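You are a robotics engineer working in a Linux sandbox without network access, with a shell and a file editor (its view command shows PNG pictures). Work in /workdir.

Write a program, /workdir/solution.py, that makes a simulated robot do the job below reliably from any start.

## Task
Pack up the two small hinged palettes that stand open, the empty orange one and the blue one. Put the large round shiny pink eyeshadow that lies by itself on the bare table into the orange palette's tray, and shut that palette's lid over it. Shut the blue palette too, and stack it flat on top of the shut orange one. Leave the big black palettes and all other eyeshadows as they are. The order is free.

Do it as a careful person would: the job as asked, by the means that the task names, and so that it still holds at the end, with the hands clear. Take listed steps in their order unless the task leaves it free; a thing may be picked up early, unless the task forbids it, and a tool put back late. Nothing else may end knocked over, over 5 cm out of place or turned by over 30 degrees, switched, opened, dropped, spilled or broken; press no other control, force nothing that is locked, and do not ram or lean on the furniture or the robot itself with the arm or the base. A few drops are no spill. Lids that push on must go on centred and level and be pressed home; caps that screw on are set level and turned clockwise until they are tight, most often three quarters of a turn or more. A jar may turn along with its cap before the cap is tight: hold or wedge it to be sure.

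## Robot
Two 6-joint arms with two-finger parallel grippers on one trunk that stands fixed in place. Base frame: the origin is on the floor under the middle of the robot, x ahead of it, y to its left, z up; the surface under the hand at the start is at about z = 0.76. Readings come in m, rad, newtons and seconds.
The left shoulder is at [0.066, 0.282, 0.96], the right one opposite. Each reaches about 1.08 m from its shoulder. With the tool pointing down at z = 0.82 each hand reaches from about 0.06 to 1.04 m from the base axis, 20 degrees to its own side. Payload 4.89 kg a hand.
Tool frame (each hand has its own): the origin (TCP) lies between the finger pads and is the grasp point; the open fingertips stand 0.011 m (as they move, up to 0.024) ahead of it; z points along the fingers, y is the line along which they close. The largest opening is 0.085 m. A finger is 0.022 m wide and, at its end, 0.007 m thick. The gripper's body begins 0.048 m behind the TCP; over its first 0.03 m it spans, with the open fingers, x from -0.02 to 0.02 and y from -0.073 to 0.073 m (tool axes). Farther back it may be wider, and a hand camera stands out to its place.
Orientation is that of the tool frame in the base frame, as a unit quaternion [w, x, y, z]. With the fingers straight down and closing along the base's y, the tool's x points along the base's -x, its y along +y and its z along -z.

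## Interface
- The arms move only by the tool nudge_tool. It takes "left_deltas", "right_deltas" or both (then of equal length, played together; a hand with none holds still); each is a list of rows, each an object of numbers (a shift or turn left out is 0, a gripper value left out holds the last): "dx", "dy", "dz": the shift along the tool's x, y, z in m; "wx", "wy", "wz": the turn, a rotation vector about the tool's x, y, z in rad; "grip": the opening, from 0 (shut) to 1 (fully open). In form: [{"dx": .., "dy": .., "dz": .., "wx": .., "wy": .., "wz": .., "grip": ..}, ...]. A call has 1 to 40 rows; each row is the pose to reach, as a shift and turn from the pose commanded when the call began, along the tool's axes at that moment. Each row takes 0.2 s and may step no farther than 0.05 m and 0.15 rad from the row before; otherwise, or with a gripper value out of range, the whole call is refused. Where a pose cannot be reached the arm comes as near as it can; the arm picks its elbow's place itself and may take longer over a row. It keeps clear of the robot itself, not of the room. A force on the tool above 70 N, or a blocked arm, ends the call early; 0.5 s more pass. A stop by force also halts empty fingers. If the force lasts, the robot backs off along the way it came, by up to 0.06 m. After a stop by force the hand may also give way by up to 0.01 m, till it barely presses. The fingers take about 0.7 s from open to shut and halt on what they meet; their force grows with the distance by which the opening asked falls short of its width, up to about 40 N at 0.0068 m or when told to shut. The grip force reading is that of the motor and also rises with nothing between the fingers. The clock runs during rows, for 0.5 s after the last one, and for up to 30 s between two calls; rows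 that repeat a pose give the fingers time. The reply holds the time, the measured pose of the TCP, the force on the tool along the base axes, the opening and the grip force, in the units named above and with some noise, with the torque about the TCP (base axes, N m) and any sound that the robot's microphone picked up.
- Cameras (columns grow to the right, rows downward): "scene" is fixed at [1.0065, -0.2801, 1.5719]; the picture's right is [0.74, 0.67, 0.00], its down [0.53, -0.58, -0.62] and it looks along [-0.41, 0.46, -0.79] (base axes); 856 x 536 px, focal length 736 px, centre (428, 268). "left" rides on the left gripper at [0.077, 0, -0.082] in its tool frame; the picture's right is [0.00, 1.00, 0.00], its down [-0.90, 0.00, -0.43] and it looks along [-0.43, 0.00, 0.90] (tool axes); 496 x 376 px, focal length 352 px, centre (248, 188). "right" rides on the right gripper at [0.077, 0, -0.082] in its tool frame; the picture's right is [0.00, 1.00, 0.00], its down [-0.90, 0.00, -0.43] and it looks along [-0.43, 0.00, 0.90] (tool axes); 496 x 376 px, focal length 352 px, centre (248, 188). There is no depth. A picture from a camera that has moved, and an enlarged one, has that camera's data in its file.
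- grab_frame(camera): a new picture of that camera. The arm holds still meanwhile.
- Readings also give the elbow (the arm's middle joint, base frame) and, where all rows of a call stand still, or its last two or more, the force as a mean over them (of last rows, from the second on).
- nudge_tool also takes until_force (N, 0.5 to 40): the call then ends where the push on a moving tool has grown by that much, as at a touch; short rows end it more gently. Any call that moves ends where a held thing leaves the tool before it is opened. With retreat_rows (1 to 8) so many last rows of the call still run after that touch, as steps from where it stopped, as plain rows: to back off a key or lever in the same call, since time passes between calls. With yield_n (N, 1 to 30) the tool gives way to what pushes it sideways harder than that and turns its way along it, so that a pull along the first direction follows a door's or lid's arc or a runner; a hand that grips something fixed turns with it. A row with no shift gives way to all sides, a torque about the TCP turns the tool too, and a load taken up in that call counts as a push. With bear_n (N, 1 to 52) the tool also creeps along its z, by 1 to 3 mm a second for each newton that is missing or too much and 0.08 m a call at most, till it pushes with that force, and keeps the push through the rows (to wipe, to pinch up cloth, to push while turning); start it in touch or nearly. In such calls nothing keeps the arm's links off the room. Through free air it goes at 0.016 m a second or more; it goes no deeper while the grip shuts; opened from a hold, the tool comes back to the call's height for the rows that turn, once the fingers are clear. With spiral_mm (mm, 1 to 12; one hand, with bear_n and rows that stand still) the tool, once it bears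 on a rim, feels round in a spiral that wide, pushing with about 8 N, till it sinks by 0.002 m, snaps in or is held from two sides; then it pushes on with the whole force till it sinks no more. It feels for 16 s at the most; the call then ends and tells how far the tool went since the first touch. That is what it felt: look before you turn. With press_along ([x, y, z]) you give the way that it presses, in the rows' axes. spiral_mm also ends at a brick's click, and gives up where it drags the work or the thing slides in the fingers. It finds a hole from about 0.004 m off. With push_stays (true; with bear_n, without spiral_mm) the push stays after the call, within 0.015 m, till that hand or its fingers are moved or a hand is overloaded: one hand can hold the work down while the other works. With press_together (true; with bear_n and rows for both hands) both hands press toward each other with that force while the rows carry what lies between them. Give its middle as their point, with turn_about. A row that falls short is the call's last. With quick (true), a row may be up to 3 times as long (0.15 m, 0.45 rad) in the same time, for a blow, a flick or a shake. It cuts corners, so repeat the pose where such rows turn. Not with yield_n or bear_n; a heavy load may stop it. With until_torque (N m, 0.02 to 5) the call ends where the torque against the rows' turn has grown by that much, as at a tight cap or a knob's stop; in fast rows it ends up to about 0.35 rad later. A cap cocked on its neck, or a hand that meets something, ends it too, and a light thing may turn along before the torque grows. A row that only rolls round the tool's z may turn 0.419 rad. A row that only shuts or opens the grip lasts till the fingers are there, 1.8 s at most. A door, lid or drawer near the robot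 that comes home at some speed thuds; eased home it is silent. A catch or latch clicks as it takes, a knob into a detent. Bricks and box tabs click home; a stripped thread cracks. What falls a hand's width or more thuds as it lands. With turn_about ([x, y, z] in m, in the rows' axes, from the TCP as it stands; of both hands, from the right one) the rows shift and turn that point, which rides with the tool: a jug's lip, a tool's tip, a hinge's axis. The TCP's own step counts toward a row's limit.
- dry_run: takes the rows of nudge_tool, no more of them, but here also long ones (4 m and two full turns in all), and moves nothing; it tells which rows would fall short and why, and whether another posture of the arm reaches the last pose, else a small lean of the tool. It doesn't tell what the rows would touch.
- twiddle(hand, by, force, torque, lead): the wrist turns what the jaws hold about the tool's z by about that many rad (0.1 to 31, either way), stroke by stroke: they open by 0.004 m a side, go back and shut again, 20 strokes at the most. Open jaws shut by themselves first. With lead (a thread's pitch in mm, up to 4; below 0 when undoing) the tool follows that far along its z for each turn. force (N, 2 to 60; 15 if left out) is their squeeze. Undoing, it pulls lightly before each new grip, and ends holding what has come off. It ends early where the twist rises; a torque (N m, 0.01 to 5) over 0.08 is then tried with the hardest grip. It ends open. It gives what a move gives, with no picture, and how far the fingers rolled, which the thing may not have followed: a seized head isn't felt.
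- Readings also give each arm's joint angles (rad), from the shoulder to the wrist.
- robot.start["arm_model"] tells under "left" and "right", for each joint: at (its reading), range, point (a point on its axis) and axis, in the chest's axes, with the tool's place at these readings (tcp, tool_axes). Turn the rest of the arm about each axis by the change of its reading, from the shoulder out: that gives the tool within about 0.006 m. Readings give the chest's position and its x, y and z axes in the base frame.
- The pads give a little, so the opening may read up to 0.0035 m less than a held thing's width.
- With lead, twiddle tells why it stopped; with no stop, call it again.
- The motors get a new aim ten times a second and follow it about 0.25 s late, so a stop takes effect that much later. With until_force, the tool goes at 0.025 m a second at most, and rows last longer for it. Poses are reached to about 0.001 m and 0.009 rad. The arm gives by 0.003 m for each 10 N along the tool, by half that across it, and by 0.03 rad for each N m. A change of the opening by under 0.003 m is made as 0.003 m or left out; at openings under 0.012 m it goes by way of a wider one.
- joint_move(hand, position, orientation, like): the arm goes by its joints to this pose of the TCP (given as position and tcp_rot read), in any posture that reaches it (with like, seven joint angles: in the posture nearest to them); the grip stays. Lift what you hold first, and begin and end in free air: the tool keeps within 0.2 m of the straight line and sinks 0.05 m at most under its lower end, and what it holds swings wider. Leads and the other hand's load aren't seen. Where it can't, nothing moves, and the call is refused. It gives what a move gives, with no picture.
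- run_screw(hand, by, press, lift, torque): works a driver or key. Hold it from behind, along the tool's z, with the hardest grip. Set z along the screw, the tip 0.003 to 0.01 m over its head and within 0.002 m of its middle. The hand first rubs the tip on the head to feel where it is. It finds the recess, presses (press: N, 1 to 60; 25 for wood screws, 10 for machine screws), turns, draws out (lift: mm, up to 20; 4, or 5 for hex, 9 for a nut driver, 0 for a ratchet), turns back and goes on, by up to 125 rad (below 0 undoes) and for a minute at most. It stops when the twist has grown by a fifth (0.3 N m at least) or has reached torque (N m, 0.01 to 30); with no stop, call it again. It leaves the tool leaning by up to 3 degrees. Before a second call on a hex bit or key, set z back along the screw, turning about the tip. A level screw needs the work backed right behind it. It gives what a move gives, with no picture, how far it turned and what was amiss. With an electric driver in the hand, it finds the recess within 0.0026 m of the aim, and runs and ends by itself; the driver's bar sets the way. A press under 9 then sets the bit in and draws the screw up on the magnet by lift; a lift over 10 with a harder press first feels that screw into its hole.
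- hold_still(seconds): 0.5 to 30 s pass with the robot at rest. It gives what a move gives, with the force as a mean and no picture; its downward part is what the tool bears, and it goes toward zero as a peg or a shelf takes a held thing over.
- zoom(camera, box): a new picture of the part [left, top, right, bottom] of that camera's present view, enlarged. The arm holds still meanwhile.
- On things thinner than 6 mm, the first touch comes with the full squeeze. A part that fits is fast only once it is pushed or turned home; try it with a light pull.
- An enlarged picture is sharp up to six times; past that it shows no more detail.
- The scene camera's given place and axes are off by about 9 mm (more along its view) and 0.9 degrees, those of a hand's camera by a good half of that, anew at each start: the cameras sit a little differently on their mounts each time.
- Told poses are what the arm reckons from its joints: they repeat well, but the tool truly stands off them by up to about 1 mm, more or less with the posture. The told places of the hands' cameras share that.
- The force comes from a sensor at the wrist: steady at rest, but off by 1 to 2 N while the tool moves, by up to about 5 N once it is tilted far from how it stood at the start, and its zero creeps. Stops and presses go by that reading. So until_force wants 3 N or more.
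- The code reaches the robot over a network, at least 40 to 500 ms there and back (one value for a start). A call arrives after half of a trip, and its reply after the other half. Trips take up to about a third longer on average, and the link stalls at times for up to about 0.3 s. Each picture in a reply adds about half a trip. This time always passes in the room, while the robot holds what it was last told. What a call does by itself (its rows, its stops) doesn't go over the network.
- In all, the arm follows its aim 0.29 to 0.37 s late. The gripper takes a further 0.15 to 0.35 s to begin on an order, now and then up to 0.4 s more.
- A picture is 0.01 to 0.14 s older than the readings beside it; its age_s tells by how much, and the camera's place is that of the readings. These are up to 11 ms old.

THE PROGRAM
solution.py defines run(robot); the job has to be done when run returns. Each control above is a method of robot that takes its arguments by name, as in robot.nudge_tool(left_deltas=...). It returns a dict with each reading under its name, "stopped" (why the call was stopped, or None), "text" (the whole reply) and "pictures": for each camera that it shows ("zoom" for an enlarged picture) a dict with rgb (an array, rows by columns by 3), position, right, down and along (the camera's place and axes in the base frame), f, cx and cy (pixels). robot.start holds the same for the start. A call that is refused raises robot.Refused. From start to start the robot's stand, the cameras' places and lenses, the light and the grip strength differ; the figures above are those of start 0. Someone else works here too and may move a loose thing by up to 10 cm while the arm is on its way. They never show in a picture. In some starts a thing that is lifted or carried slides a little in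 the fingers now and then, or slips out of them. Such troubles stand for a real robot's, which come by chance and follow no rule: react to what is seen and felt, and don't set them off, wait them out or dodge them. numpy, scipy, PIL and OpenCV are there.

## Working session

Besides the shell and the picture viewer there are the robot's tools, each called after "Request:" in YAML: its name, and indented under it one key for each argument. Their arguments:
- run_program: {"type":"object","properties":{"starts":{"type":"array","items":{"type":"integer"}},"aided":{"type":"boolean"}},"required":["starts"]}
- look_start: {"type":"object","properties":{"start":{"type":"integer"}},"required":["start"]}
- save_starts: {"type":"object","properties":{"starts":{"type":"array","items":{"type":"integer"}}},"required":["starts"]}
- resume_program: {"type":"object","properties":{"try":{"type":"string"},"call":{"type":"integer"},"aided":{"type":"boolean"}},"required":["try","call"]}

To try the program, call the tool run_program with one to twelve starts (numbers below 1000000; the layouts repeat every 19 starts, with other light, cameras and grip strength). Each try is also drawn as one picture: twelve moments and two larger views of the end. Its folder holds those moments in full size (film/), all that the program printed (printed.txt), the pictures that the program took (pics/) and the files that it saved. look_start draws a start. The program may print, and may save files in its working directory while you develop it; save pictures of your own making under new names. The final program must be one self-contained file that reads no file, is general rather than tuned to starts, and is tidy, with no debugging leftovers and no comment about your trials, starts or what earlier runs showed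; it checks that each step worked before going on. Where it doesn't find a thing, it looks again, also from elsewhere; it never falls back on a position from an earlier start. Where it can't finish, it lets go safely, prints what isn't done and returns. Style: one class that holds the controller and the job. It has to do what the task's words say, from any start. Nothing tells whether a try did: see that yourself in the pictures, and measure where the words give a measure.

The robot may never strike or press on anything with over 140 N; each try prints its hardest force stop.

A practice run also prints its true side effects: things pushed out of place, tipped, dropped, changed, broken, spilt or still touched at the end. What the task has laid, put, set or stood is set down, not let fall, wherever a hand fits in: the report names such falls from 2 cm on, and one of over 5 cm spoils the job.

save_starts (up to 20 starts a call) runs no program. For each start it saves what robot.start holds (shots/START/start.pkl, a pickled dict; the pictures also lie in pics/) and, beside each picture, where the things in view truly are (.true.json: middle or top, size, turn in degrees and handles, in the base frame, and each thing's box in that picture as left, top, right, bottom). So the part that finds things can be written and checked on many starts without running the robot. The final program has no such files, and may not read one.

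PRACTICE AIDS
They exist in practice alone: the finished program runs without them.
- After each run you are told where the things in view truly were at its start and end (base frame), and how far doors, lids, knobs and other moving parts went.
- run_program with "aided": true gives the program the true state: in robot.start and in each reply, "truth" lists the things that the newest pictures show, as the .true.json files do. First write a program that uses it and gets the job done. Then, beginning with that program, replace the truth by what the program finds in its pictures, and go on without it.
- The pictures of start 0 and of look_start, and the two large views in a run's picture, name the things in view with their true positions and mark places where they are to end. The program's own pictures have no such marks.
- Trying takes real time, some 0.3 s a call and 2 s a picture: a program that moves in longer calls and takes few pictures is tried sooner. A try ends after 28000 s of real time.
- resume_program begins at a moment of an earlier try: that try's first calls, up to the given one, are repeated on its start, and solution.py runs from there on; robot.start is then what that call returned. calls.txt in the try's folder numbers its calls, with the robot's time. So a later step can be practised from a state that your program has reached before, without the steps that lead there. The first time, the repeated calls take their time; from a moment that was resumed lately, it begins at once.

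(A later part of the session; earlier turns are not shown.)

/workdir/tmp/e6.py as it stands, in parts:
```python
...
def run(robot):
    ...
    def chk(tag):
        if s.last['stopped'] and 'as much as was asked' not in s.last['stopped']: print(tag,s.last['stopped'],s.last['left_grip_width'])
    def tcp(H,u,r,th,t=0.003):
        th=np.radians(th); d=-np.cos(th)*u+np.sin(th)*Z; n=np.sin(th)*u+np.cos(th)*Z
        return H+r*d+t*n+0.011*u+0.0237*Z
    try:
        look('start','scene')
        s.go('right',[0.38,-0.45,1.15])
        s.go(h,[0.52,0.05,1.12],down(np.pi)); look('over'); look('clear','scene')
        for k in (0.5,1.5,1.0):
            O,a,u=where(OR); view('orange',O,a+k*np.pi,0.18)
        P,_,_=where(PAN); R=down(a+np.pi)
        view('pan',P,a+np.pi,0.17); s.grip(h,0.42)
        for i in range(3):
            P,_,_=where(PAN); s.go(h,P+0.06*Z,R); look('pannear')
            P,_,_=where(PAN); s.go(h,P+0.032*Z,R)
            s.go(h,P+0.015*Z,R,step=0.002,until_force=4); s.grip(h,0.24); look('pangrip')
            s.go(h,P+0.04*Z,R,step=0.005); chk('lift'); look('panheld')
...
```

Request:
run_program:
  starts: [1,2,3,4,5,6,7,8]
  aided: true

```text
start 1: the program ran to its end; ended at 104 s after 74 calls; force stops 0; side effects: none; picture: runs/008_start1/film.png
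truly, at the start (base frame, m): round salmon metallic eyeshadow middle [0.573, -0.134, 0.762], turned -135.0 degrees; nine-pan palette top [0.665, 0.0, 0.764], turned -45.0 degrees; nine-pan palette lid middle [0.709, 0.045, 0.827], turned to 88.0 degrees (shut 0.0, open 180.0); ocean palette lid middle [0.862, 0.197, 0.809], turned to 100.1 degrees (shut 0.0, open 150.0); ocean palette middle [0.827, 0.163, 0.765], turned -135.0 degrees; nine-pan palette middle [0.665, 0.0, 0.765], turned -135.0 degrees; release button of the pan lifter middle [0.647, -0.293, 0.88], slid to -0.0 (shut 0.0, open 0.01); magnetic pan lifter middle [0.647, -0.293, 0.822], turned -135.0 degrees; lifter stand middle [0.647, -0.293, 0.782], turned -135.0 degrees; button of the alcohol mister middle [0.771, -0.467, 0.883], slid to -0.0 (shut 0.0, open 0.006); swatch tile middle [0.605, -0.364, 0.763], turned -135.0 degrees; alcohol mister middle [0.771, -0.467, 0.817], turned -135.0 degrees; shader brush middle [0.547, -0.408, 0.784], turned -45.0 degrees; round khaki glitter eyeshadow middle [0.832, -0.13, 0.766], turned -135.0 degrees; round olive shimmer eyeshadow middle [0.814, -0.111, 0.766], turned -135.0 degrees; round olive metallic eyeshadow middle [0.851, -0.149, 0.766], turned -135.0 degrees
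truly, at the end (base frame, m): nine-pan palette top [0.665, 0.0, 0.764], turned -45.0 degrees; nine-pan palette lid middle [0.665, 0.0, 0.773], turned to -0.0 degrees (shut 0.0, open 180.0); ocean palette lid middle [0.665, -0.001, 0.787], turned to -0.0 degrees (shut 0.0, open 150.0); ocean palette middle [0.665, -0.001, 0.779], turned -135.0 degrees; nine-pan palette middle [0.665, 0.0, 0.765], turned -135.0 degrees; nine-pan palette spine middle [0.704, 0.039, 0.768], turned to 90.0 degrees (shut 0.0, open 90.0); round olive shimmer eyeshadow middle [0.814, -0.111, 0.766], turned -135.0 degrees; round olive satin eyeshadow middle [0.835, -0.094, 0.766], turned -135.0 degrees; square fern green matte eyeshadow middle [0.851, -0.073, 0.766], turned -135.0 degrees; round khaki glitter eyeshadow middle [0.832, -0.13, 0.766], turned -135.0 degrees; round jade satin eyeshadow middle [0.877, -0.061, 0.766], turned -135.0 degrees; square moss matte eyeshadow middle [0.856, -0.115, 0.766], turned -126.0 degrees; round leaf green satin eyeshadow middle [0.87, -0.092, 0.766], turned -135.0 degrees; round mustard satin eyeshadow middle [0.887, -0.036, 0.766], turned -135.0 degrees; round olive metallic eyeshadow middle [0.851, -0.149, 0.766], turned -135.0 degrees; round chartreuse shimmer eyeshadow middle [0.906, -0.018, 0.766], turned -135.0 degrees
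truly, parts that move: nine-pan palette lid turns from 0 (shut) to 180 (open) degrees: 88 at the start, -0 to 88.1 on the way, -0 at the end; ocean palette lid turns from 0 (shut) to 150 (open) degrees: 100.1 at the start, -0 to 100.1 on the way, -0 at the end; release button of the pan lifter slides from 0 (shut) to 10 (open) mm: -0 at the start, -0 to -0 on the way, -0 at the end; button of the alcohol mister slides from 0 (shut) to 6 (open) mm: -0 at the start, -0 to -0 on the way, -0 at the end; glass of the table mirror turns from 0 (shut) to 60 (open) degrees: -0 at the start, -0 to -0 on the way, -0 at the end; nine-pan palette spine turns from 0 (shut) to 90 (open) degrees: 46 at the start, 45.9 to 90 on the way, 90 at the end

start 2: the program crashed; ended at 21 s after 19 calls; force stops 0; side effects: none; picture: runs/008_start2/film.png
truly, at the start (base frame, m): round salmon metallic eyeshadow middle [0.608, -0.17, 0.762], turned -135.0 degrees; nine-pan palette top [0.7, -0.035, 0.764], turned -45.0 degrees; nine-pan palette lid middle [0.745, 0.01, 0.827], turned to 88.0 degrees (shut 0.0, open 180.0); ocean palette lid middle [0.897, 0.162, 0.809], turned to 100.1 degrees (shut 0.0, open 150.0); ocean palette middle [0.863, 0.127, 0.765], turned -135.0 degrees; nine-pan palette middle [0.7, -0.035, 0.765], turned -135.0 degrees; release button of the pan lifter middle [0.682, -0.329, 0.88], slid to -0.0 (shut 0.0, open 0.01); magnetic pan lifter middle [0.682, -0.329, 0.822], turned -135.0 degrees; lifter stand middle [0.682, -0.329, 0.782], turned -135.0 degrees; shader brush middle [0.582, -0.443, 0.784], turned -45.0 degrees; swatch tile middle [0.64, -0.399, 0.763], turned -135.0 degrees; blending brush middle [0.564, -0.462,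 0.784], turned -45.0 degrees; brush rest middle [0.573, -0.452, 0.773], turned -135.0 degrees; face cloth middle [0.425, -0.321, 0.763], its own corners [[0.428, -0.173, 0.763], [0.279, -0.313, 0.763], [0.42, -0.462, 0.763], [0.568, -0.322, 0.764]], 100% lying open; alcohol mister middle [0.806, -0.502, 0.817], turned -135.0 degrees; round olive shimmer eyeshadow middle [0.85, -0.146, 0.766], turned -135.0 degrees
truly, at the end (base frame, m): round salmon metallic eyeshadow middle [0.608, -0.17, 0.762], turned -135.0 degrees; nine-pan palette top [0.7, -0.035, 0.764], turned -45.0 degrees; nine-pan palette lid middle [0.745, 0.01, 0.827], turned to 88.0 degrees (shut 0.0, open 180.0); ocean palette lid middle [0.897, 0.162, 0.809], turned to 100.1 degrees (shut 0.0, open 150.0); ocean palette middle [0.863, 0.127, 0.765], turned -135.0 degrees; nine-pan palette middle [0.7, -0.035, 0.765], turned -135.0 degrees; nine-pan palette spine middle [0.742, 0.006, 0.766], turned to 46.0 degrees (shut 0.0, open 90.0); release button of the pan lifter middle [0.682, -0.329, 0.88], slid to -0.0 (shut 0.0, open 0.01); magnetic pan lifter middle [0.682, -0.329, 0.822], turned -135.0 degrees; round olive glitter eyeshadow middle [0.906, -0.203, 0.766], turned -135.0 degrees; lifter stand middle [0.682, -0.329, 0.782], turned -135.0 degrees; crocodile grain palette middle [0.986, -0.165, 0.766], turned -135.0 degrees; swatch tile middle [0.64, -0.399, 0.763], turned -135.0 degrees; face cloth middle [0.425, -0.321, 0.763], its own corners [[0.428, -0.173, 0.763], [0.279, -0.313, 0.763], [0.42, -0.462, 0.763], [0.568, -0.322, 0.764]], 100% lying open; blending brush middle [0.564, -0.462, 0.784], turned -45.0 degrees; shader brush middle [0.582, -0.443, 0.784], turned -45.0 degrees
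truly, parts that move: nine-pan palette lid turns from 0 (shut) to 180 (open) degrees: 88 at the start, 88 to 88 on the way, 88 at the end; ocean palette lid turns from 0 (shut) to 150 (open) degrees: 100.1 at the start, 100.1 to 100.1 on the way, 100.1 at the end; release button of the pan lifter slides from 0 (shut) to 10 (open) mm: -0 at the start, -0 to -0 on the way, -0 at the end; nine-pan palette spine turns from 0 (shut) to 90 (open) degrees: 46 at the start, 46 to 46 on the way, 46 at the end
Traceback (most recent call last):
  File "solution.py", line 81, in run
    s.go(h,P+0.015*Z,R,step=0.002,until_force=4); s.grip(h,0.24); look('pangrip')
    ~~~~^^^^^^^^^^^^^^^^^^^^^^^^^^^^^^^^^^^^^^^^
  File "solution.py", line 40, in go
    def go(s,h,p,R=None,**kw): return s.path(h,[(p,R)],**kw)
                                      ~~~~~~^^^^^^^^^^^^^^^^
  File "solution.py", line 37, in path
    r=s.note(s.robot.nudge_tool(**{h+'_deltas':rows},**kw))
             ~~~~~~~~~~~~~~~~~~^^^^^^^^^^^^^^^^^^^^^^^^^^^
Refused: row 1 steps farther than a row can; nothing moved

start 3: the program crashed; ended at 26 s after 19 calls; force stops 0; side effects: none; picture: runs/008_start3/film.png
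truly, at the start (base frame, m): round salmon metallic eyeshadow middle [0.643, -0.134, 0.762], turned -135.0 degrees; nine-pan palette top [0.735, 0.0, 0.764], turned -45.0 degrees; nine-pan palette lid middle [0.78, 0.045, 0.827], turned to 88.0 degrees (shut 0.0, open 180.0); ocean palette lid middle [0.933, 0.197, 0.809], turned to 100.1 degrees (shut 0.0, open 150.0); ocean palette middle [0.898, 0.163, 0.765], turned -135.0 degrees; nine-pan palette middle [0.735, 0.0, 0.765], turned -135.0 degrees; release button of the pan lifter middle [0.718, -0.293, 0.88], slid to -0.0 (shut 0.0, open 0.01); face cloth middle [0.46, -0.286, 0.763], its own corners [[0.463, -0.137, 0.763], [0.315, -0.277, 0.763], [0.455, -0.427, 0.763], [0.603, -0.287, 0.764]], 100% lying open; magnetic pan lifter middle [0.718, -0.293, 0.822], turned -135.0 degrees; lifter stand middle [0.718, -0.293, 0.782], turned -135.0 degrees; shader brush middle [0.618, -0.408, 0.784], turned -45.0 degrees; swatch tile middle [0.675, -0.364, 0.763], turned -135.0 degrees; brush rest middle [0.608, -0.417, 0.773], turned -135.0 degrees; blending brush middle [0.6, -0.426, 0.784], turned -45.0 degrees; nine-pan palette spine middle [0.777, 0.042, 0.766], turned to 46.0 degrees (shut 0.0, open 90.0); round olive shimmer eyeshadow middle [0.885, -0.111, 0.766], turned -135.0 degrees
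truly, at the end (base frame, m): round salmon metallic eyeshadow middle [0.643, -0.134, 0.762], turned -135.0 degrees; nine-pan palette top [0.735, 0.0, 0.764], turned -45.0 degrees; nine-pan palette lid middle [0.78, 0.045, 0.827], turned to 88.0 degrees (shut 0.0, open 180.0); ocean palette lid middle [0.933, 0.197, 0.809], turned to 100.1 degrees (shut 0.0, open 150.0); ocean palette middle [0.898, 0.163, 0.765], turned -135.0 degrees; nine-pan palette middle [0.735, 0.0, 0.765], turned -135.0 degrees; nine-pan palette spine middle [0.777, 0.042, 0.766], turned to 46.0 degrees (shut 0.0, open 90.0); round olive shimmer eyeshadow middle [0.885, -0.111, 0.766], turned -135.0 degrees; release button of the pan lifter middle [0.718, -0.293, 0.88], slid to -0.0 (shut 0.0, open 0.01); magnetic pan lifter middle [0.718, -0.293, 0.822], turned -135.0 degrees; round olive glitter eyeshadow middle [0.941, -0.168, 0.766], turned -135.0 degrees; lifter stand middle [0.718, -0.293, 0.782], turned -135.0 degrees; crocodile grain palette middle [1.021, -0.13, 0.766], turned -135.0 degrees; swatch tile middle [0.675, -0.364, 0.763], turned -135.0 degrees; face cloth middle [0.46, -0.286, 0.763], its own corners [[0.463, -0.137, 0.763], [0.315, -0.277, 0.763], [0.455, -0.427, 0.763], [0.603, -0.287, 0.764]], 100% lying open; blending brush middle [0.6, -0.426, 0.784], turned -45.0 degrees
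truly, parts that move: nine-pan palette lid turns from 0 (shut) to 180 (open) degrees: 88 at the start, 88 to 88 on the way, 88 at the end; ocean palette lid turns from 0 (shut) to 150 (open) degrees: 100.1 at the start, 100.1 to 100.1 on the way, 100.1 at the end; release button of the pan lifter slides from 0 (shut) to 10 (open) mm: -0 at the start, -0 to -0 on the way, -0 at the end; nine-pan palette spine turns from 0 (shut) to 90 (open) degrees: 46 at the start, 46 to 46 on the way, 46 at the end
Traceback (most recent call last):
  File "solution.py", line 81, in run
    s.go(h,P+0.015*Z,R,step=0.002,until_force=4); s.grip(h,0.24); look('pangrip')
    ~~~~^^^^^^^^^^^^^^^^^^^^^^^^^^^^^^^^^^^^^^^^
  File "solution.py", line 40, in go
    def go(s,h,p,R=None,**kw): return s.path(h,[(p,R)],**kw)
                                      ~~~~~~^^^^^^^^^^^^^^^^
  File "solution.py", line 37, in path
    r=s.note(s.robot.nudge_tool(**{h+'_deltas':rows},**kw))
             ~~~~~~~~~~~~~~~~~~^^^^^^^^^^^^^^^^^^^^^^^^^^^
Refused: row 1 steps farther than a row can; nothing moved

start 4: the program crashed; ended at 21 s after 19 calls; force stops 0; side effects: none; picture: runs/008_start4/film.png
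truly, at the start (base frame, m): round salmon metallic eyeshadow middle [0.573, -0.134, 0.762], turned -135.0 degrees; nine-pan palette top [0.665, 0.0, 0.764], turned -45.0 degrees; nine-pan palette lid middle [0.709, 0.045, 0.827], turned to 88.0 degrees (shut 0.0, open 180.0); ocean palette lid middle [0.862, 0.198, 0.809], turned to 100.1 degrees (shut 0.0, open 150.0); ocean palette middle [0.827, 0.163, 0.765], turned -135.0 degrees; nine-pan palette middle [0.665, 0.0, 0.765], turned -135.0 degrees; release button of the pan lifter middle [0.647, -0.293, 0.88], slid to -0.0 (shut 0.0, open 0.01); magnetic pan lifter middle [0.647, -0.293, 0.822], turned -135.0 degrees; lifter stand middle [0.647, -0.293, 0.782], turned -135.0 degrees; button of the alcohol mister middle [0.771, -0.467, 0.883], slid to -0.0 (shut 0.0, open 0.006); swatch tile middle [0.605, -0.364, 0.763], turned -135.0 degrees; shader brush middle [0.547, -0.408, 0.784], turned -45.0 degrees; blending brush middle [0.529, -0.426, 0.784], turned -45.0 degrees; brush rest middle [0.537, -0.417, 0.773], turned -135.0 degrees; alcohol mister middle [0.771, -0.467, 0.817], turned -135.0 degrees; face cloth middle [0.389, -0.286, 0.763], its own corners [[0.392, -0.137, 0.763], [0.244, -0.277, 0.763], [0.385, -0.427, 0.763], [0.532, -0.287, 0.764]], 100% lying open
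truly, at the end (base frame, m): round salmon metallic eyeshadow middle [0.573, -0.134, 0.762], turned -135.0 degrees; nine-pan palette top [0.665, 0.0, 0.764], turned -45.0 degrees; nine-pan palette lid middle [0.709, 0.045, 0.827], turned to 88.0 degrees (shut 0.0, open 180.0); ocean palette lid middle [0.862, 0.198, 0.809], turned to 100.1 degrees (shut 0.0, open 150.0); ocean palette middle [0.827, 0.163, 0.765], turned -135.0 degrees; nine-pan palette middle [0.665, 0.0, 0.765], turned -135.0 degrees; nine-pan palette spine middle [0.706, 0.042, 0.766], turned to 46.0 degrees (shut 0.0, open 90.0); round olive shimmer eyeshadow middle [0.814, -0.111, 0.766], turned -135.0 degrees; round olive satin eyeshadow middle [0.835, -0.094, 0.766], turned -135.0 degrees; square fern green matte eyeshadow middle [0.851, -0.073, 0.766], turned -135.0 degrees; round khaki glitter eyeshadow middle [0.832, -0.13, 0.766], turned -135.0 degrees; square moss matte eyeshadow middle [0.857, -0.115, 0.766], turned -126.0 degrees; round jade satin eyeshadow middle [0.877, -0.061, 0.766], turned -135.0 degrees; round leaf green satin eyeshadow middle [0.87, -0.091, 0.766], turned -135.0 degrees; release button of the pan lifter middle [0.647, -0.293, 0.88], slid to -0.0 (shut 0.0, open 0.01); round mustard satin eyeshadow middle [0.887, -0.036, 0.766], turned -135.0 degrees
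truly, parts that move: nine-pan palette lid turns from 0 (shut) to 180 (open) degrees: 88 at the start, 88 to 88 on the way, 88 at the end; ocean palette lid turns from 0 (shut) to 150 (open) degrees: 100.1 at the start, 100.1 to 100.1 on the way, 100.1 at the end; release button of the pan lifter slides from 0 (shut) to 10 (open) mm: -0 at the start, -0 to -0 on the way, -0 at the end; button of the alcohol mister slides from 0 (shut) to 6 (open) mm: -0 at the start, -0 to -0 on the way, -0 at the end; nine-pan palette spine turns from 0 (shut) to 90 (open) degrees: 46 at the start, 46 to 46 on the way, 46 at the end
Traceback (most recent call last):
  File "solution.py", line 81, in run
    s.go(h,P+0.015*Z,R,step=0.002,until_force=4); s.grip(h,0.24); look('pangrip')
    ~~~~^^^^^^^^^^^^^^^^^^^^^^^^^^^^^^^^^^^^^^^^
  File "solution.py", line 40, in go
    def go(s,h,p,R=None,**kw): return s.path(h,[(p,R)],**kw)
                                      ~~~~~~^^^^^^^^^^^^^^^^
  File "solution.py", line 37, in path
    r=s.note(s.robot.nudge_tool(**{h+'_deltas':rows},**kw))
             ~~~~~~~~~~~~~~~~~~^^^^^^^^^^^^^^^^^^^^^^^^^^^
Refused: row 1 steps farther than a row can; nothing moved

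start 5: the program crashed; ended at 22 s after 19 calls; force stops 0; side effects: none; picture: runs/008_start5/film.png
truly, at the start (base frame, m): round salmon metallic eyeshadow middle [0.608, -0.17, 0.762], turned -135.0 degrees; nine-pan palette top [0.7, -0.035, 0.764], turned -45.0 degrees; nine-pan palette lid middle [0.745, 0.009, 0.827], turned to 88.0 degrees (shut 0.0, open 180.0); ocean palette lid middle [0.897, 0.162, 0.809], turned to 100.1 degrees (shut 0.0, open 150.0); ocean palette middle [0.863, 0.127, 0.765], turned -135.0 degrees; nine-pan palette middle [0.7, -0.035, 0.765], turned -135.0 degrees; release button of the pan lifter middle [0.682, -0.329, 0.88], slid to -0.0 (shut 0.0, open 0.01); magnetic pan lifter middle [0.682, -0.329, 0.822], turned -135.0 degrees; lifter stand middle [0.682, -0.329, 0.782], turned -135.0 degrees; face cloth middle [0.424, -0.321, 0.763], its own corners [[0.427, -0.173, 0.763], [0.279, -0.313, 0.763], [0.42, -0.462, 0.763], [0.568, -0.323, 0.764]], 100% lying open; swatch tile middle [0.64, -0.4, 0.763], turned -135.0 degrees; nine-pan palette spine middle [0.742, 0.006, 0.766], turned to 46.0 degrees (shut 0.0, open 90.0); shader brush middle [0.582, -0.444, 0.784], turned -45.0 degrees; brush rest middle [0.573, -0.453, 0.773], turned -135.0 degrees; round olive shimmer eyeshadow middle [0.85, -0.147, 0.766], turned -135.0 degrees; blending brush middle [0.564, -0.462, 0.784], turned -45.0 degrees
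truly, at the end (base frame, m): round salmon metallic eyeshadow middle [0.608, -0.17, 0.762], turned -135.0 degrees; nine-pan palette top [0.7, -0.035, 0.764], turned -45.0 degrees; nine-pan palette lid middle [0.745, 0.009, 0.827], turned to 88.0 degrees (shut 0.0, open 180.0); ocean palette lid middle [0.897, 0.162, 0.809], turned to 100.1 degrees (shut 0.0, open 150.0); ocean palette middle [0.863, 0.127, 0.765], turned -135.0 degrees; nine-pan palette middle [0.7, -0.035, 0.765], turned -135.0 degrees; nine-pan palette spine middle [0.742, 0.006, 0.766], turned to 46.0 degrees (shut 0.0, open 90.0); round olive shimmer eyeshadow middle [0.85, -0.147, 0.766], turned -135.0 degrees; round olive satin eyeshadow middle [0.87, -0.13, 0.766], turned -135.0 degrees; square fern green matte eyeshadow middle [0.886, -0.108, 0.766], turned -135.0 degrees; round khaki glitter eyeshadow middle [0.868, -0.166, 0.766], turned -135.0 degrees; square moss matte eyeshadow middle [0.892, -0.151, 0.766], turned -126.0 degrees; round jade satin eyeshadow middle [0.912, -0.096, 0.766], turned -135.0 degrees; round leaf green satin eyeshadow middle [0.906, -0.127, 0.766], turned -135.0 degrees; release button of the pan lifter middle [0.682, -0.329, 0.88], slid to -0.0 (shut 0.0, open 0.01); round mustard satin eyeshadow middle [0.923, -0.072, 0.766], turned -135.0 degrees
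truly, parts that move: nine-pan palette lid turns from 0 (shut) to 180 (open) degrees: 88 at the start, 88 to 88 on the way, 88 at the end; ocean palette lid turns from 0 (shut) to 150 (open) degrees: 100.1 at the start, 100.1 to 100.1 on the way, 100.1 at the end; release button of the pan lifter slides from 0 (shut) to 10 (open) mm: -0 at the start, -0 to -0 on the way, -0 at the end; nine-pan palette spine turns from 0 (shut) to 90 (open) degrees: 46 at the start, 46 to 46 on the way, 46 at the end
Traceback (most recent call last):
  File "solution.py", line 81, in run
    s.go(h,P+0.015*Z,R,step=0.002,until_force=4); s.grip(h,0.24); look('pangrip')
    ~~~~^^^^^^^^^^^^^^^^^^^^^^^^^^^^^^^^^^^^^^^^
  File "solution.py", line 40, in go
    def go(s,h,p,R=None,**kw): return s.path(h,[(p,R)],**kw)
                                      ~~~~~~^^^^^^^^^^^^^^^^
  File "solution.py", line 37, in path
    r=s.note(s.robot.nudge_tool(**{h+'_deltas':rows},**kw))
             ~~~~~~~~~~~~~~~~~~^^^^^^^^^^^^^^^^^^^^^^^^^^^
Refused: row 1 steps farther than a row can; nothing moved

start 6: the program ran to its end; ended at 100 s after 74 calls; force stops 0; side effects: none; picture: runs/008_start6/film.png
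truly, at the start (base frame, m): round salmon metallic eyeshadow middle [0.643, -0.134, 0.762], turned -135.0 degrees; nine-pan palette top [0.735, 0.0, 0.764], turned -45.0 degrees; nine-pan palette lid middle [0.78, 0.045, 0.827], turned to 88.0 degrees (shut 0.0, open 180.0); ocean palette lid middle [0.933, 0.197, 0.809], turned to 100.1 degrees (shut 0.0, open 150.0); ocean palette middle [0.898, 0.163, 0.765], turned -135.0 degrees; nine-pan palette middle [0.735, 0.0, 0.765], turned -135.0 degrees; release button of the pan lifter middle [0.718, -0.293, 0.88], slid to -0.0 (shut 0.0, open 0.01); magnetic pan lifter middle [0.718, -0.293, 0.822], turned -135.0 degrees; face cloth middle [0.46, -0.286, 0.763], its own corners [[0.463, -0.137, 0.763], [0.315, -0.277, 0.763], [0.455, -0.427, 0.763], [0.603, -0.287, 0.764]], 100% lying open; shader brush middle [0.618, -0.408, 0.784], turned -45.0 degrees; lifter stand middle [0.718, -0.293, 0.782], turned -135.0 degrees; blending brush middle [0.6, -0.426, 0.784], turned -45.0 degrees; swatch tile middle [0.675, -0.364, 0.763], turned -135.0 degrees; brush rest middle [0.608, -0.417, 0.773], turned -135.0 degrees
truly, at the end (base frame, m): nine-pan palette top [0.735, 0.0, 0.764], turned -45.0 degrees; nine-pan palette lid middle [0.735, 0.0, 0.773], turned to -0.0 degrees (shut 0.0, open 180.0); ocean palette lid middle [0.735, 0.0, 0.787], turned to -0.0 degrees (shut 0.0, open 150.0); ocean palette middle [0.735, 0.0, 0.779], turned -135.0 degrees; nine-pan palette middle [0.735, 0.0, 0.765], turned -135.0 degrees; nine-pan palette spine middle [0.775, 0.039, 0.768], turned to 90.0 degrees (shut 0.0, open 90.0); round olive shimmer eyeshadow middle [0.885, -0.111, 0.766], turned -135.0 degrees; round olive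 satin eyeshadow middle [0.906, -0.094, 0.766], turned -135.0 degrees; square fern green matte eyeshadow middle [0.922, -0.073, 0.766], turned -135.0 degrees; round khaki glitter eyeshadow middle [0.903, -0.13, 0.766], turned -135.0 degrees; round jade satin eyeshadow middle [0.947, -0.061, 0.766], turned -135.0 degrees; square moss matte eyeshadow middle [0.927, -0.115, 0.766], turned -126.0 degrees; round leaf green satin eyeshadow middle [0.941, -0.092, 0.766], turned -135.0 degrees; round mustard satin eyeshadow middle [0.958, -0.036, 0.766], turned -135.0 degrees; round olive metallic eyeshadow middle [0.922, -0.149, 0.766], turned -135.0 degrees; round chartreuse shimmer eyeshadow middle [0.977, -0.018, 0.766], turned -135.0 degrees
truly, parts that move: nine-pan palette lid turns from 0 (shut) to 180 (open) degrees: 88 at the start, -0 to 88.2 on the way, -0 at the end; ocean palette lid turns from 0 (shut) to 150 (open) degrees: 100.1 at the start, -0 to 100.1 on the way, -0 at the end; release button of the pan lifter slides from 0 (shut) to 10 (open) mm: -0 at the start, -0 to -0 on the way, -0 at the end; nine-pan palette spine turns from 0 (shut) to 90 (open) degrees: 46 at the start, 45.9 to 90 on the way, 90 at the end

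start 7: the program crashed; ended at 29 s after 19 calls; force stops 0; side effects: none; picture: runs/008_start7/film.png
truly, at the start (base frame, m): round salmon metallic eyeshadow middle [0.573, -0.134, 0.762], turned -135.0 degrees; nine-pan palette top [0.665, 0.0, 0.764], turned -45.0 degrees; nine-pan palette lid middle [0.709, 0.045, 0.827], turned to 88.0 degrees (shut 0.0, open 180.0); ocean palette lid middle [0.862, 0.198, 0.809], turned to 100.1 degrees (shut 0.0, open 150.0); ocean palette middle [0.827, 0.163, 0.765], turned -135.0 degrees; nine-pan palette middle [0.665, 0.0, 0.765], turned -135.0 degrees; release button of the pan lifter middle [0.647, -0.293, 0.88], slid to -0.0 (shut 0.0, open 0.01); magnetic pan lifter middle [0.647, -0.293, 0.822], turned -135.0 degrees; lifter stand middle [0.647, -0.293, 0.782], turned -135.0 degrees; round olive shimmer eyeshadow middle [0.814, -0.111, 0.766], turned -135.0 degrees; swatch tile middle [0.605, -0.364, 0.763], turned -135.0 degrees; round khaki glitter eyeshadow middle [0.832, -0.13, 0.766], turned -135.0 degrees; round olive metallic eyeshadow middle [0.851, -0.149, 0.766], turned -135.0 degrees; round olive satin eyeshadow middle [0.835, -0.094, 0.766], turned -135.0 degrees; square moss matte eyeshadow middle [0.857, -0.115, 0.766], turned -126.0 degrees; round olive glitter eyeshadow middle [0.871, -0.168, 0.766], turned -135.0 degrees
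truly, at the end (base frame, m): round salmon metallic eyeshadow middle [0.573, -0.134, 0.762], turned -135.0 degrees; nine-pan palette top [0.665, 0.0, 0.764], turned -45.0 degrees; nine-pan palette lid middle [0.709, 0.045, 0.827], turned to 88.0 degrees (shut 0.0, open 180.0); ocean palette lid middle [0.862, 0.198, 0.809], turned to 100.1 degrees (shut 0.0, open 150.0); ocean palette middle [0.827, 0.163, 0.765], turned -135.0 degrees; nine-pan palette middle [0.665, 0.0, 0.765], turned -135.0 degrees; nine-pan palette spine middle [0.706, 0.042, 0.766], turned to 46.0 degrees (shut 0.0, open 90.0); release button of the pan lifter middle [0.647, -0.293, 0.88], slid to -0.0 (shut 0.0, open 0.01); magnetic pan lifter middle [0.647, -0.293, 0.822], turned -135.0 degrees; square dusty grass matte eyeshadow middle [0.895, -0.154, 0.766], turned -139.0 degrees; lifter stand middle [0.647, -0.293, 0.782], turned -135.0 degrees; round cocoa shimmer eyeshadow middle [0.89, -0.187, 0.766], turned -135.0 degrees; square light lime satin eyeshadow middle [0.925, -0.148, 0.766], turned -141.0 degrees; round deep fern green satin eyeshadow middle [0.913, -0.174, 0.766], turned -135.0 degrees; round taupe duochrome eyeshadow middle [0.909, -0.205, 0.766], turned -135.0 degrees; crocodile grain palette middle [0.95, -0.13, 0.766], turned -135.0 degrees
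truly, parts that move: nine-pan palette lid turns from 0 (shut) to 180 (open) degrees: 88 at the start, 88 to 88 on the way, 88 at the end; ocean palette lid turns from 0 (shut) to 150 (open) degrees: 100.1 at the start, 100.1 to 100.1 on the way, 100.1 at the end; release button of the pan lifter slides from 0 (shut) to 10 (open) mm: -0 at the start, -0 to -0 on the way, -0 at the end; nine-pan palette spine turns from 0 (shut) to 90 (open) degrees: 46 at the start, 46 to 46 on the way, 46 at the end
Traceback (most recent call last):
  File "solution.py", line 81, in run
    s.go(h,P+0.015*Z,R,step=0.002,until_force=4); s.grip(h,0.24); look('pangrip')
    ~~~~^^^^^^^^^^^^^^^^^^^^^^^^^^^^^^^^^^^^^^^^
  File "solution.py", line 40, in go
    def go(s,h,p,R=None,**kw): return s.path(h,[(p,R)],**kw)
                                      ~~~~~~^^^^^^^^^^^^^^^^
  File "solution.py", line 37, in path
    r=s.note(s.robot.nudge_tool(**{h+'_deltas':rows},**kw))
             ~~~~~~~~~~~~~~~~~~^^^^^^^^^^^^^^^^^^^^^^^^^^^
Refused: row 1 steps farther than a row can; nothing moved

start 8: the program crashed; ended at 23 s after 19 calls; force stops 0; side effects: none; picture: runs/008_start8/film.png
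truly, at the start (base frame, m): round salmon metallic eyeshadow middle [0.608, -0.17, 0.762], turned -135.0 degrees; nine-pan palette top [0.7, -0.035, 0.764], turned -45.0 degrees; nine-pan palette lid middle [0.745, 0.009, 0.827], turned to 88.0 degrees (shut 0.0, open 180.0); ocean palette lid middle [0.897, 0.162, 0.809], turned to 100.1 degrees (shut 0.0, open 150.0); ocean palette middle [0.863, 0.127, 0.765], turned -135.0 degrees; nine-pan palette middle [0.7, -0.035, 0.765], turned -135.0 degrees; release button of the pan lifter middle [0.682, -0.329, 0.88], slid to -0.0 (shut 0.0, open 0.01); magnetic pan lifter middle [0.682, -0.329, 0.822], turned -135.0 degrees; face cloth middle [0.424, -0.321, 0.763], its own corners [[0.427, -0.173, 0.763], [0.279, -0.313, 0.763], [0.42, -0.462, 0.763], [0.568, -0.323, 0.764]], 100% lying open; lifter stand middle [0.682, -0.329, 0.782], turned -135.0 degrees; shader brush middle [0.582, -0.444, 0.784], turned -45.0 degrees; swatch tile middle [0.64, -0.4, 0.763], turned -135.0 degrees; blending brush middle [0.564, -0.462, 0.784], turned -45.0 degrees; brush rest middle [0.573, -0.453, 0.773], turned -135.0 degrees
truly, at the end (base frame, m): round salmon metallic eyeshadow middle [0.608, -0.17, 0.762], turned -135.0 degrees; nine-pan palette top [0.7, -0.035, 0.764], turned -45.0 degrees; nine-pan palette lid middle [0.745, 0.009, 0.827], turned to 88.0 degrees (shut 0.0, open 180.0); ocean palette lid middle [0.897, 0.162, 0.809], turned to 100.1 degrees (shut 0.0, open 150.0); ocean palette middle [0.863, 0.127, 0.765], turned -135.0 degrees; nine-pan palette middle [0.7, -0.035, 0.765], turned -135.0 degrees; nine-pan palette spine middle [0.742, 0.006, 0.766], turned to 46.0 degrees (shut 0.0, open 90.0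); round olive shimmer eyeshadow middle [0.85, -0.147, 0.766], turned -135.0 degrees; round olive satin eyeshadow middle [0.87, -0.13, 0.766], turned -135.0 degrees; square fern green matte eyeshadow middle [0.886, -0.108, 0.766], turned -135.0 degrees; round khaki glitter eyeshadow middle [0.868, -0.166, 0.766], turned -135.0 degrees; square moss matte eyeshadow middle [0.892, -0.151, 0.766], turned -126.0 degrees; round jade satin eyeshadow middle [0.912, -0.096, 0.766], turned -135.0 degrees; round leaf green satin eyeshadow middle [0.906, -0.127, 0.766], turned -135.0 degrees; release button of the pan lifter middle [0.682, -0.329, 0.88], slid to -0.0 (shut 0.0, open 0.01); round mustard satin eyeshadow middle [0.923, -0.072, 0.766], turned -135.0 degrees
truly, parts that move: nine-pan palette lid turns from 0 (shut) to 180 (open) degrees: 88 at the start, 88 to 88 on the way, 88 at the end; ocean palette lid turns from 0 (shut) to 150 (open) degrees: 100.1 at the start, 100.1 to 100.1 on the way, 100.1 at the end; release button of the pan lifter slides from 0 (shut) to 10 (open) mm: -0 at the start, -0 to -0 on the way, -0 at the end; nine-pan palette spine turns from 0 (shut) to 90 (open) degrees: 46 at the start, 46 to 46 on the way, 46 at the end
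Traceback (most recent call last):
  File "solution.py", line 81, in run
    s.go(h,P+0.015*Z,R,step=0.002,until_force=4); s.grip(h,0.24); look('pangrip')
    ~~~~^^^^^^^^^^^^^^^^^^^^^^^^^^^^^^^^^^^^^^^^
  File "solution.py", line 40, in go
    def go(s,h,p,R=None,**kw): return s.path(h,[(p,R)],**kw)
                                      ~~~~~~^^^^^^^^^^^^^^^^
  File "solution.py", line 37, in path
    r=s.note(s.robot.nudge_tool(**{h+'_deltas':rows},**kw))
             ~~~~~~~~~~~~~~~~~~^^^^^^^^^^^^^^^^^^^^^^^^^^^
Refused: row 1 steps farther than a row can; nothing moved
```

```bash
cd /workdir; python3 -c "
import pickle,numpy as np
for st in (2,6):
  L=pickle.load(open(f'runs/008_start{st}/log.pkl','rb'))
  print([(e['tag'],round(np.degrees(np.arctan2(e['R'][1,0],e['R'][0,0])))) for e in L[:8]])
from PIL import Image
L=pickle.load(open('runs/008_start6/log.pkl','rb'))
ims=[e for e in L if e['cam']=='left']
print([e['tag'] for e in ims])
W=Image.new('RGB',(330*5,250*5))
for j,e in enumerate(ims[:25]): W.paste(Image.fromarray(e['pic']['rgb']).resize((330,250)),(330*(j%5),250*(j//5)))
W.save('tmp/m.png')
"; cat runs/008_start{1,6}/printed.txt
```

```text
[('start', -180), ('over', -180), ('clear', -180), ('orange', 135), ('orange', -21), ('orange', -21), ('pan', -22), ('pannear', -22)]
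[('start', 180), ('over', 180), ('clear', 180), ('orange', 135), ('orange', -45), ('orange', -135), ('pan', -135), ('pannear', -135)]
['over', 'orange', 'orange', 'orange', 'pan', 'pannear', 'pangrip', 'panheld', 'panover', 'pandown', 'filled', 'filled', 'shut nine-pan palette', 'shut nine-pan palette', 'blue', 'blue', 'shut ocean palette', 'shut ocean palette', 'bluenear', 'bluenear', 'bluegrip', 'blueheld', 'blueover', 'bluedown', 'stack', 'stack']
```

View /workdir/tmp/m.png

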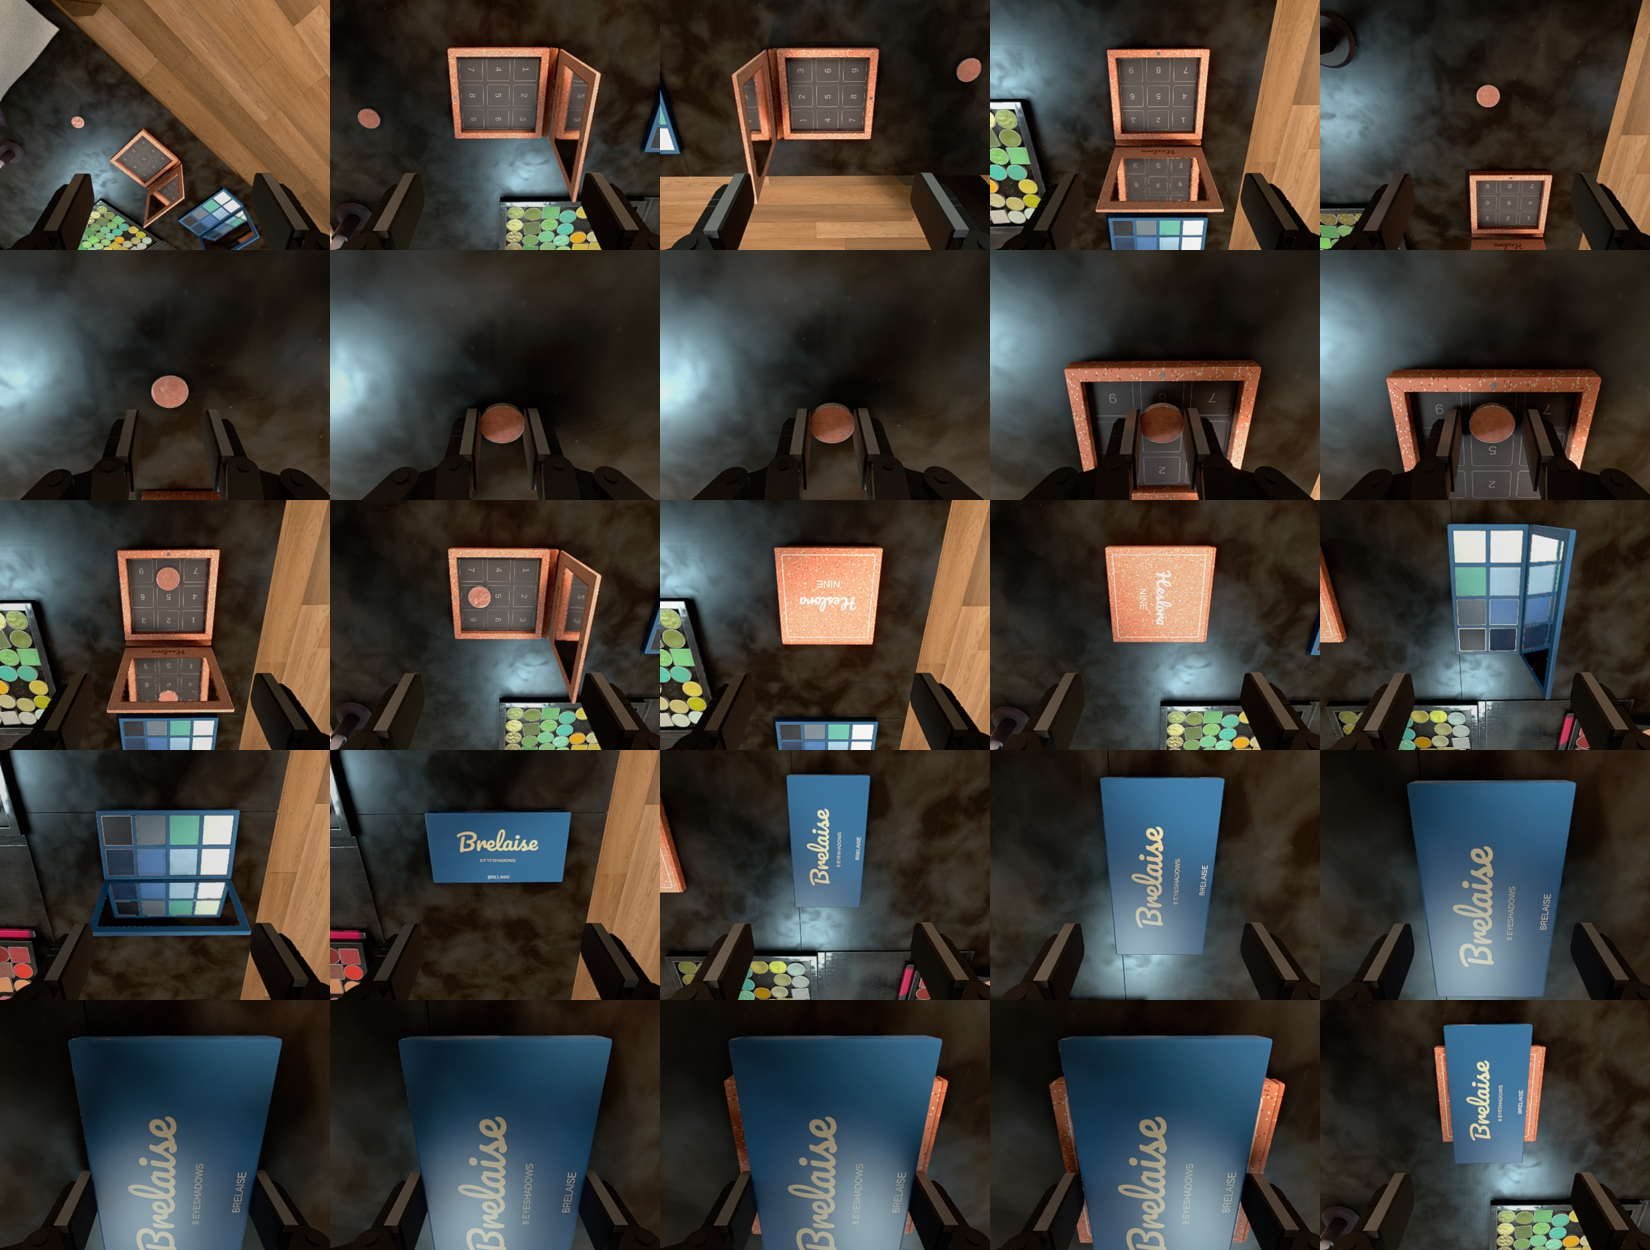

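```bash
cd /workdir; sed -i 's/for k in (0.5,1.5,1.0):/for k in (0.5,1.0,1.5):/; s/s.go(h,\[0.52,0.05,1.12\],down(np.pi))/s.go(h,[0.60,0.0,1.15],down(np.pi))/' tmp/e6.py; cat tmp/base.py tmp/e6.py > solution.py
```

```text
(no output)
```

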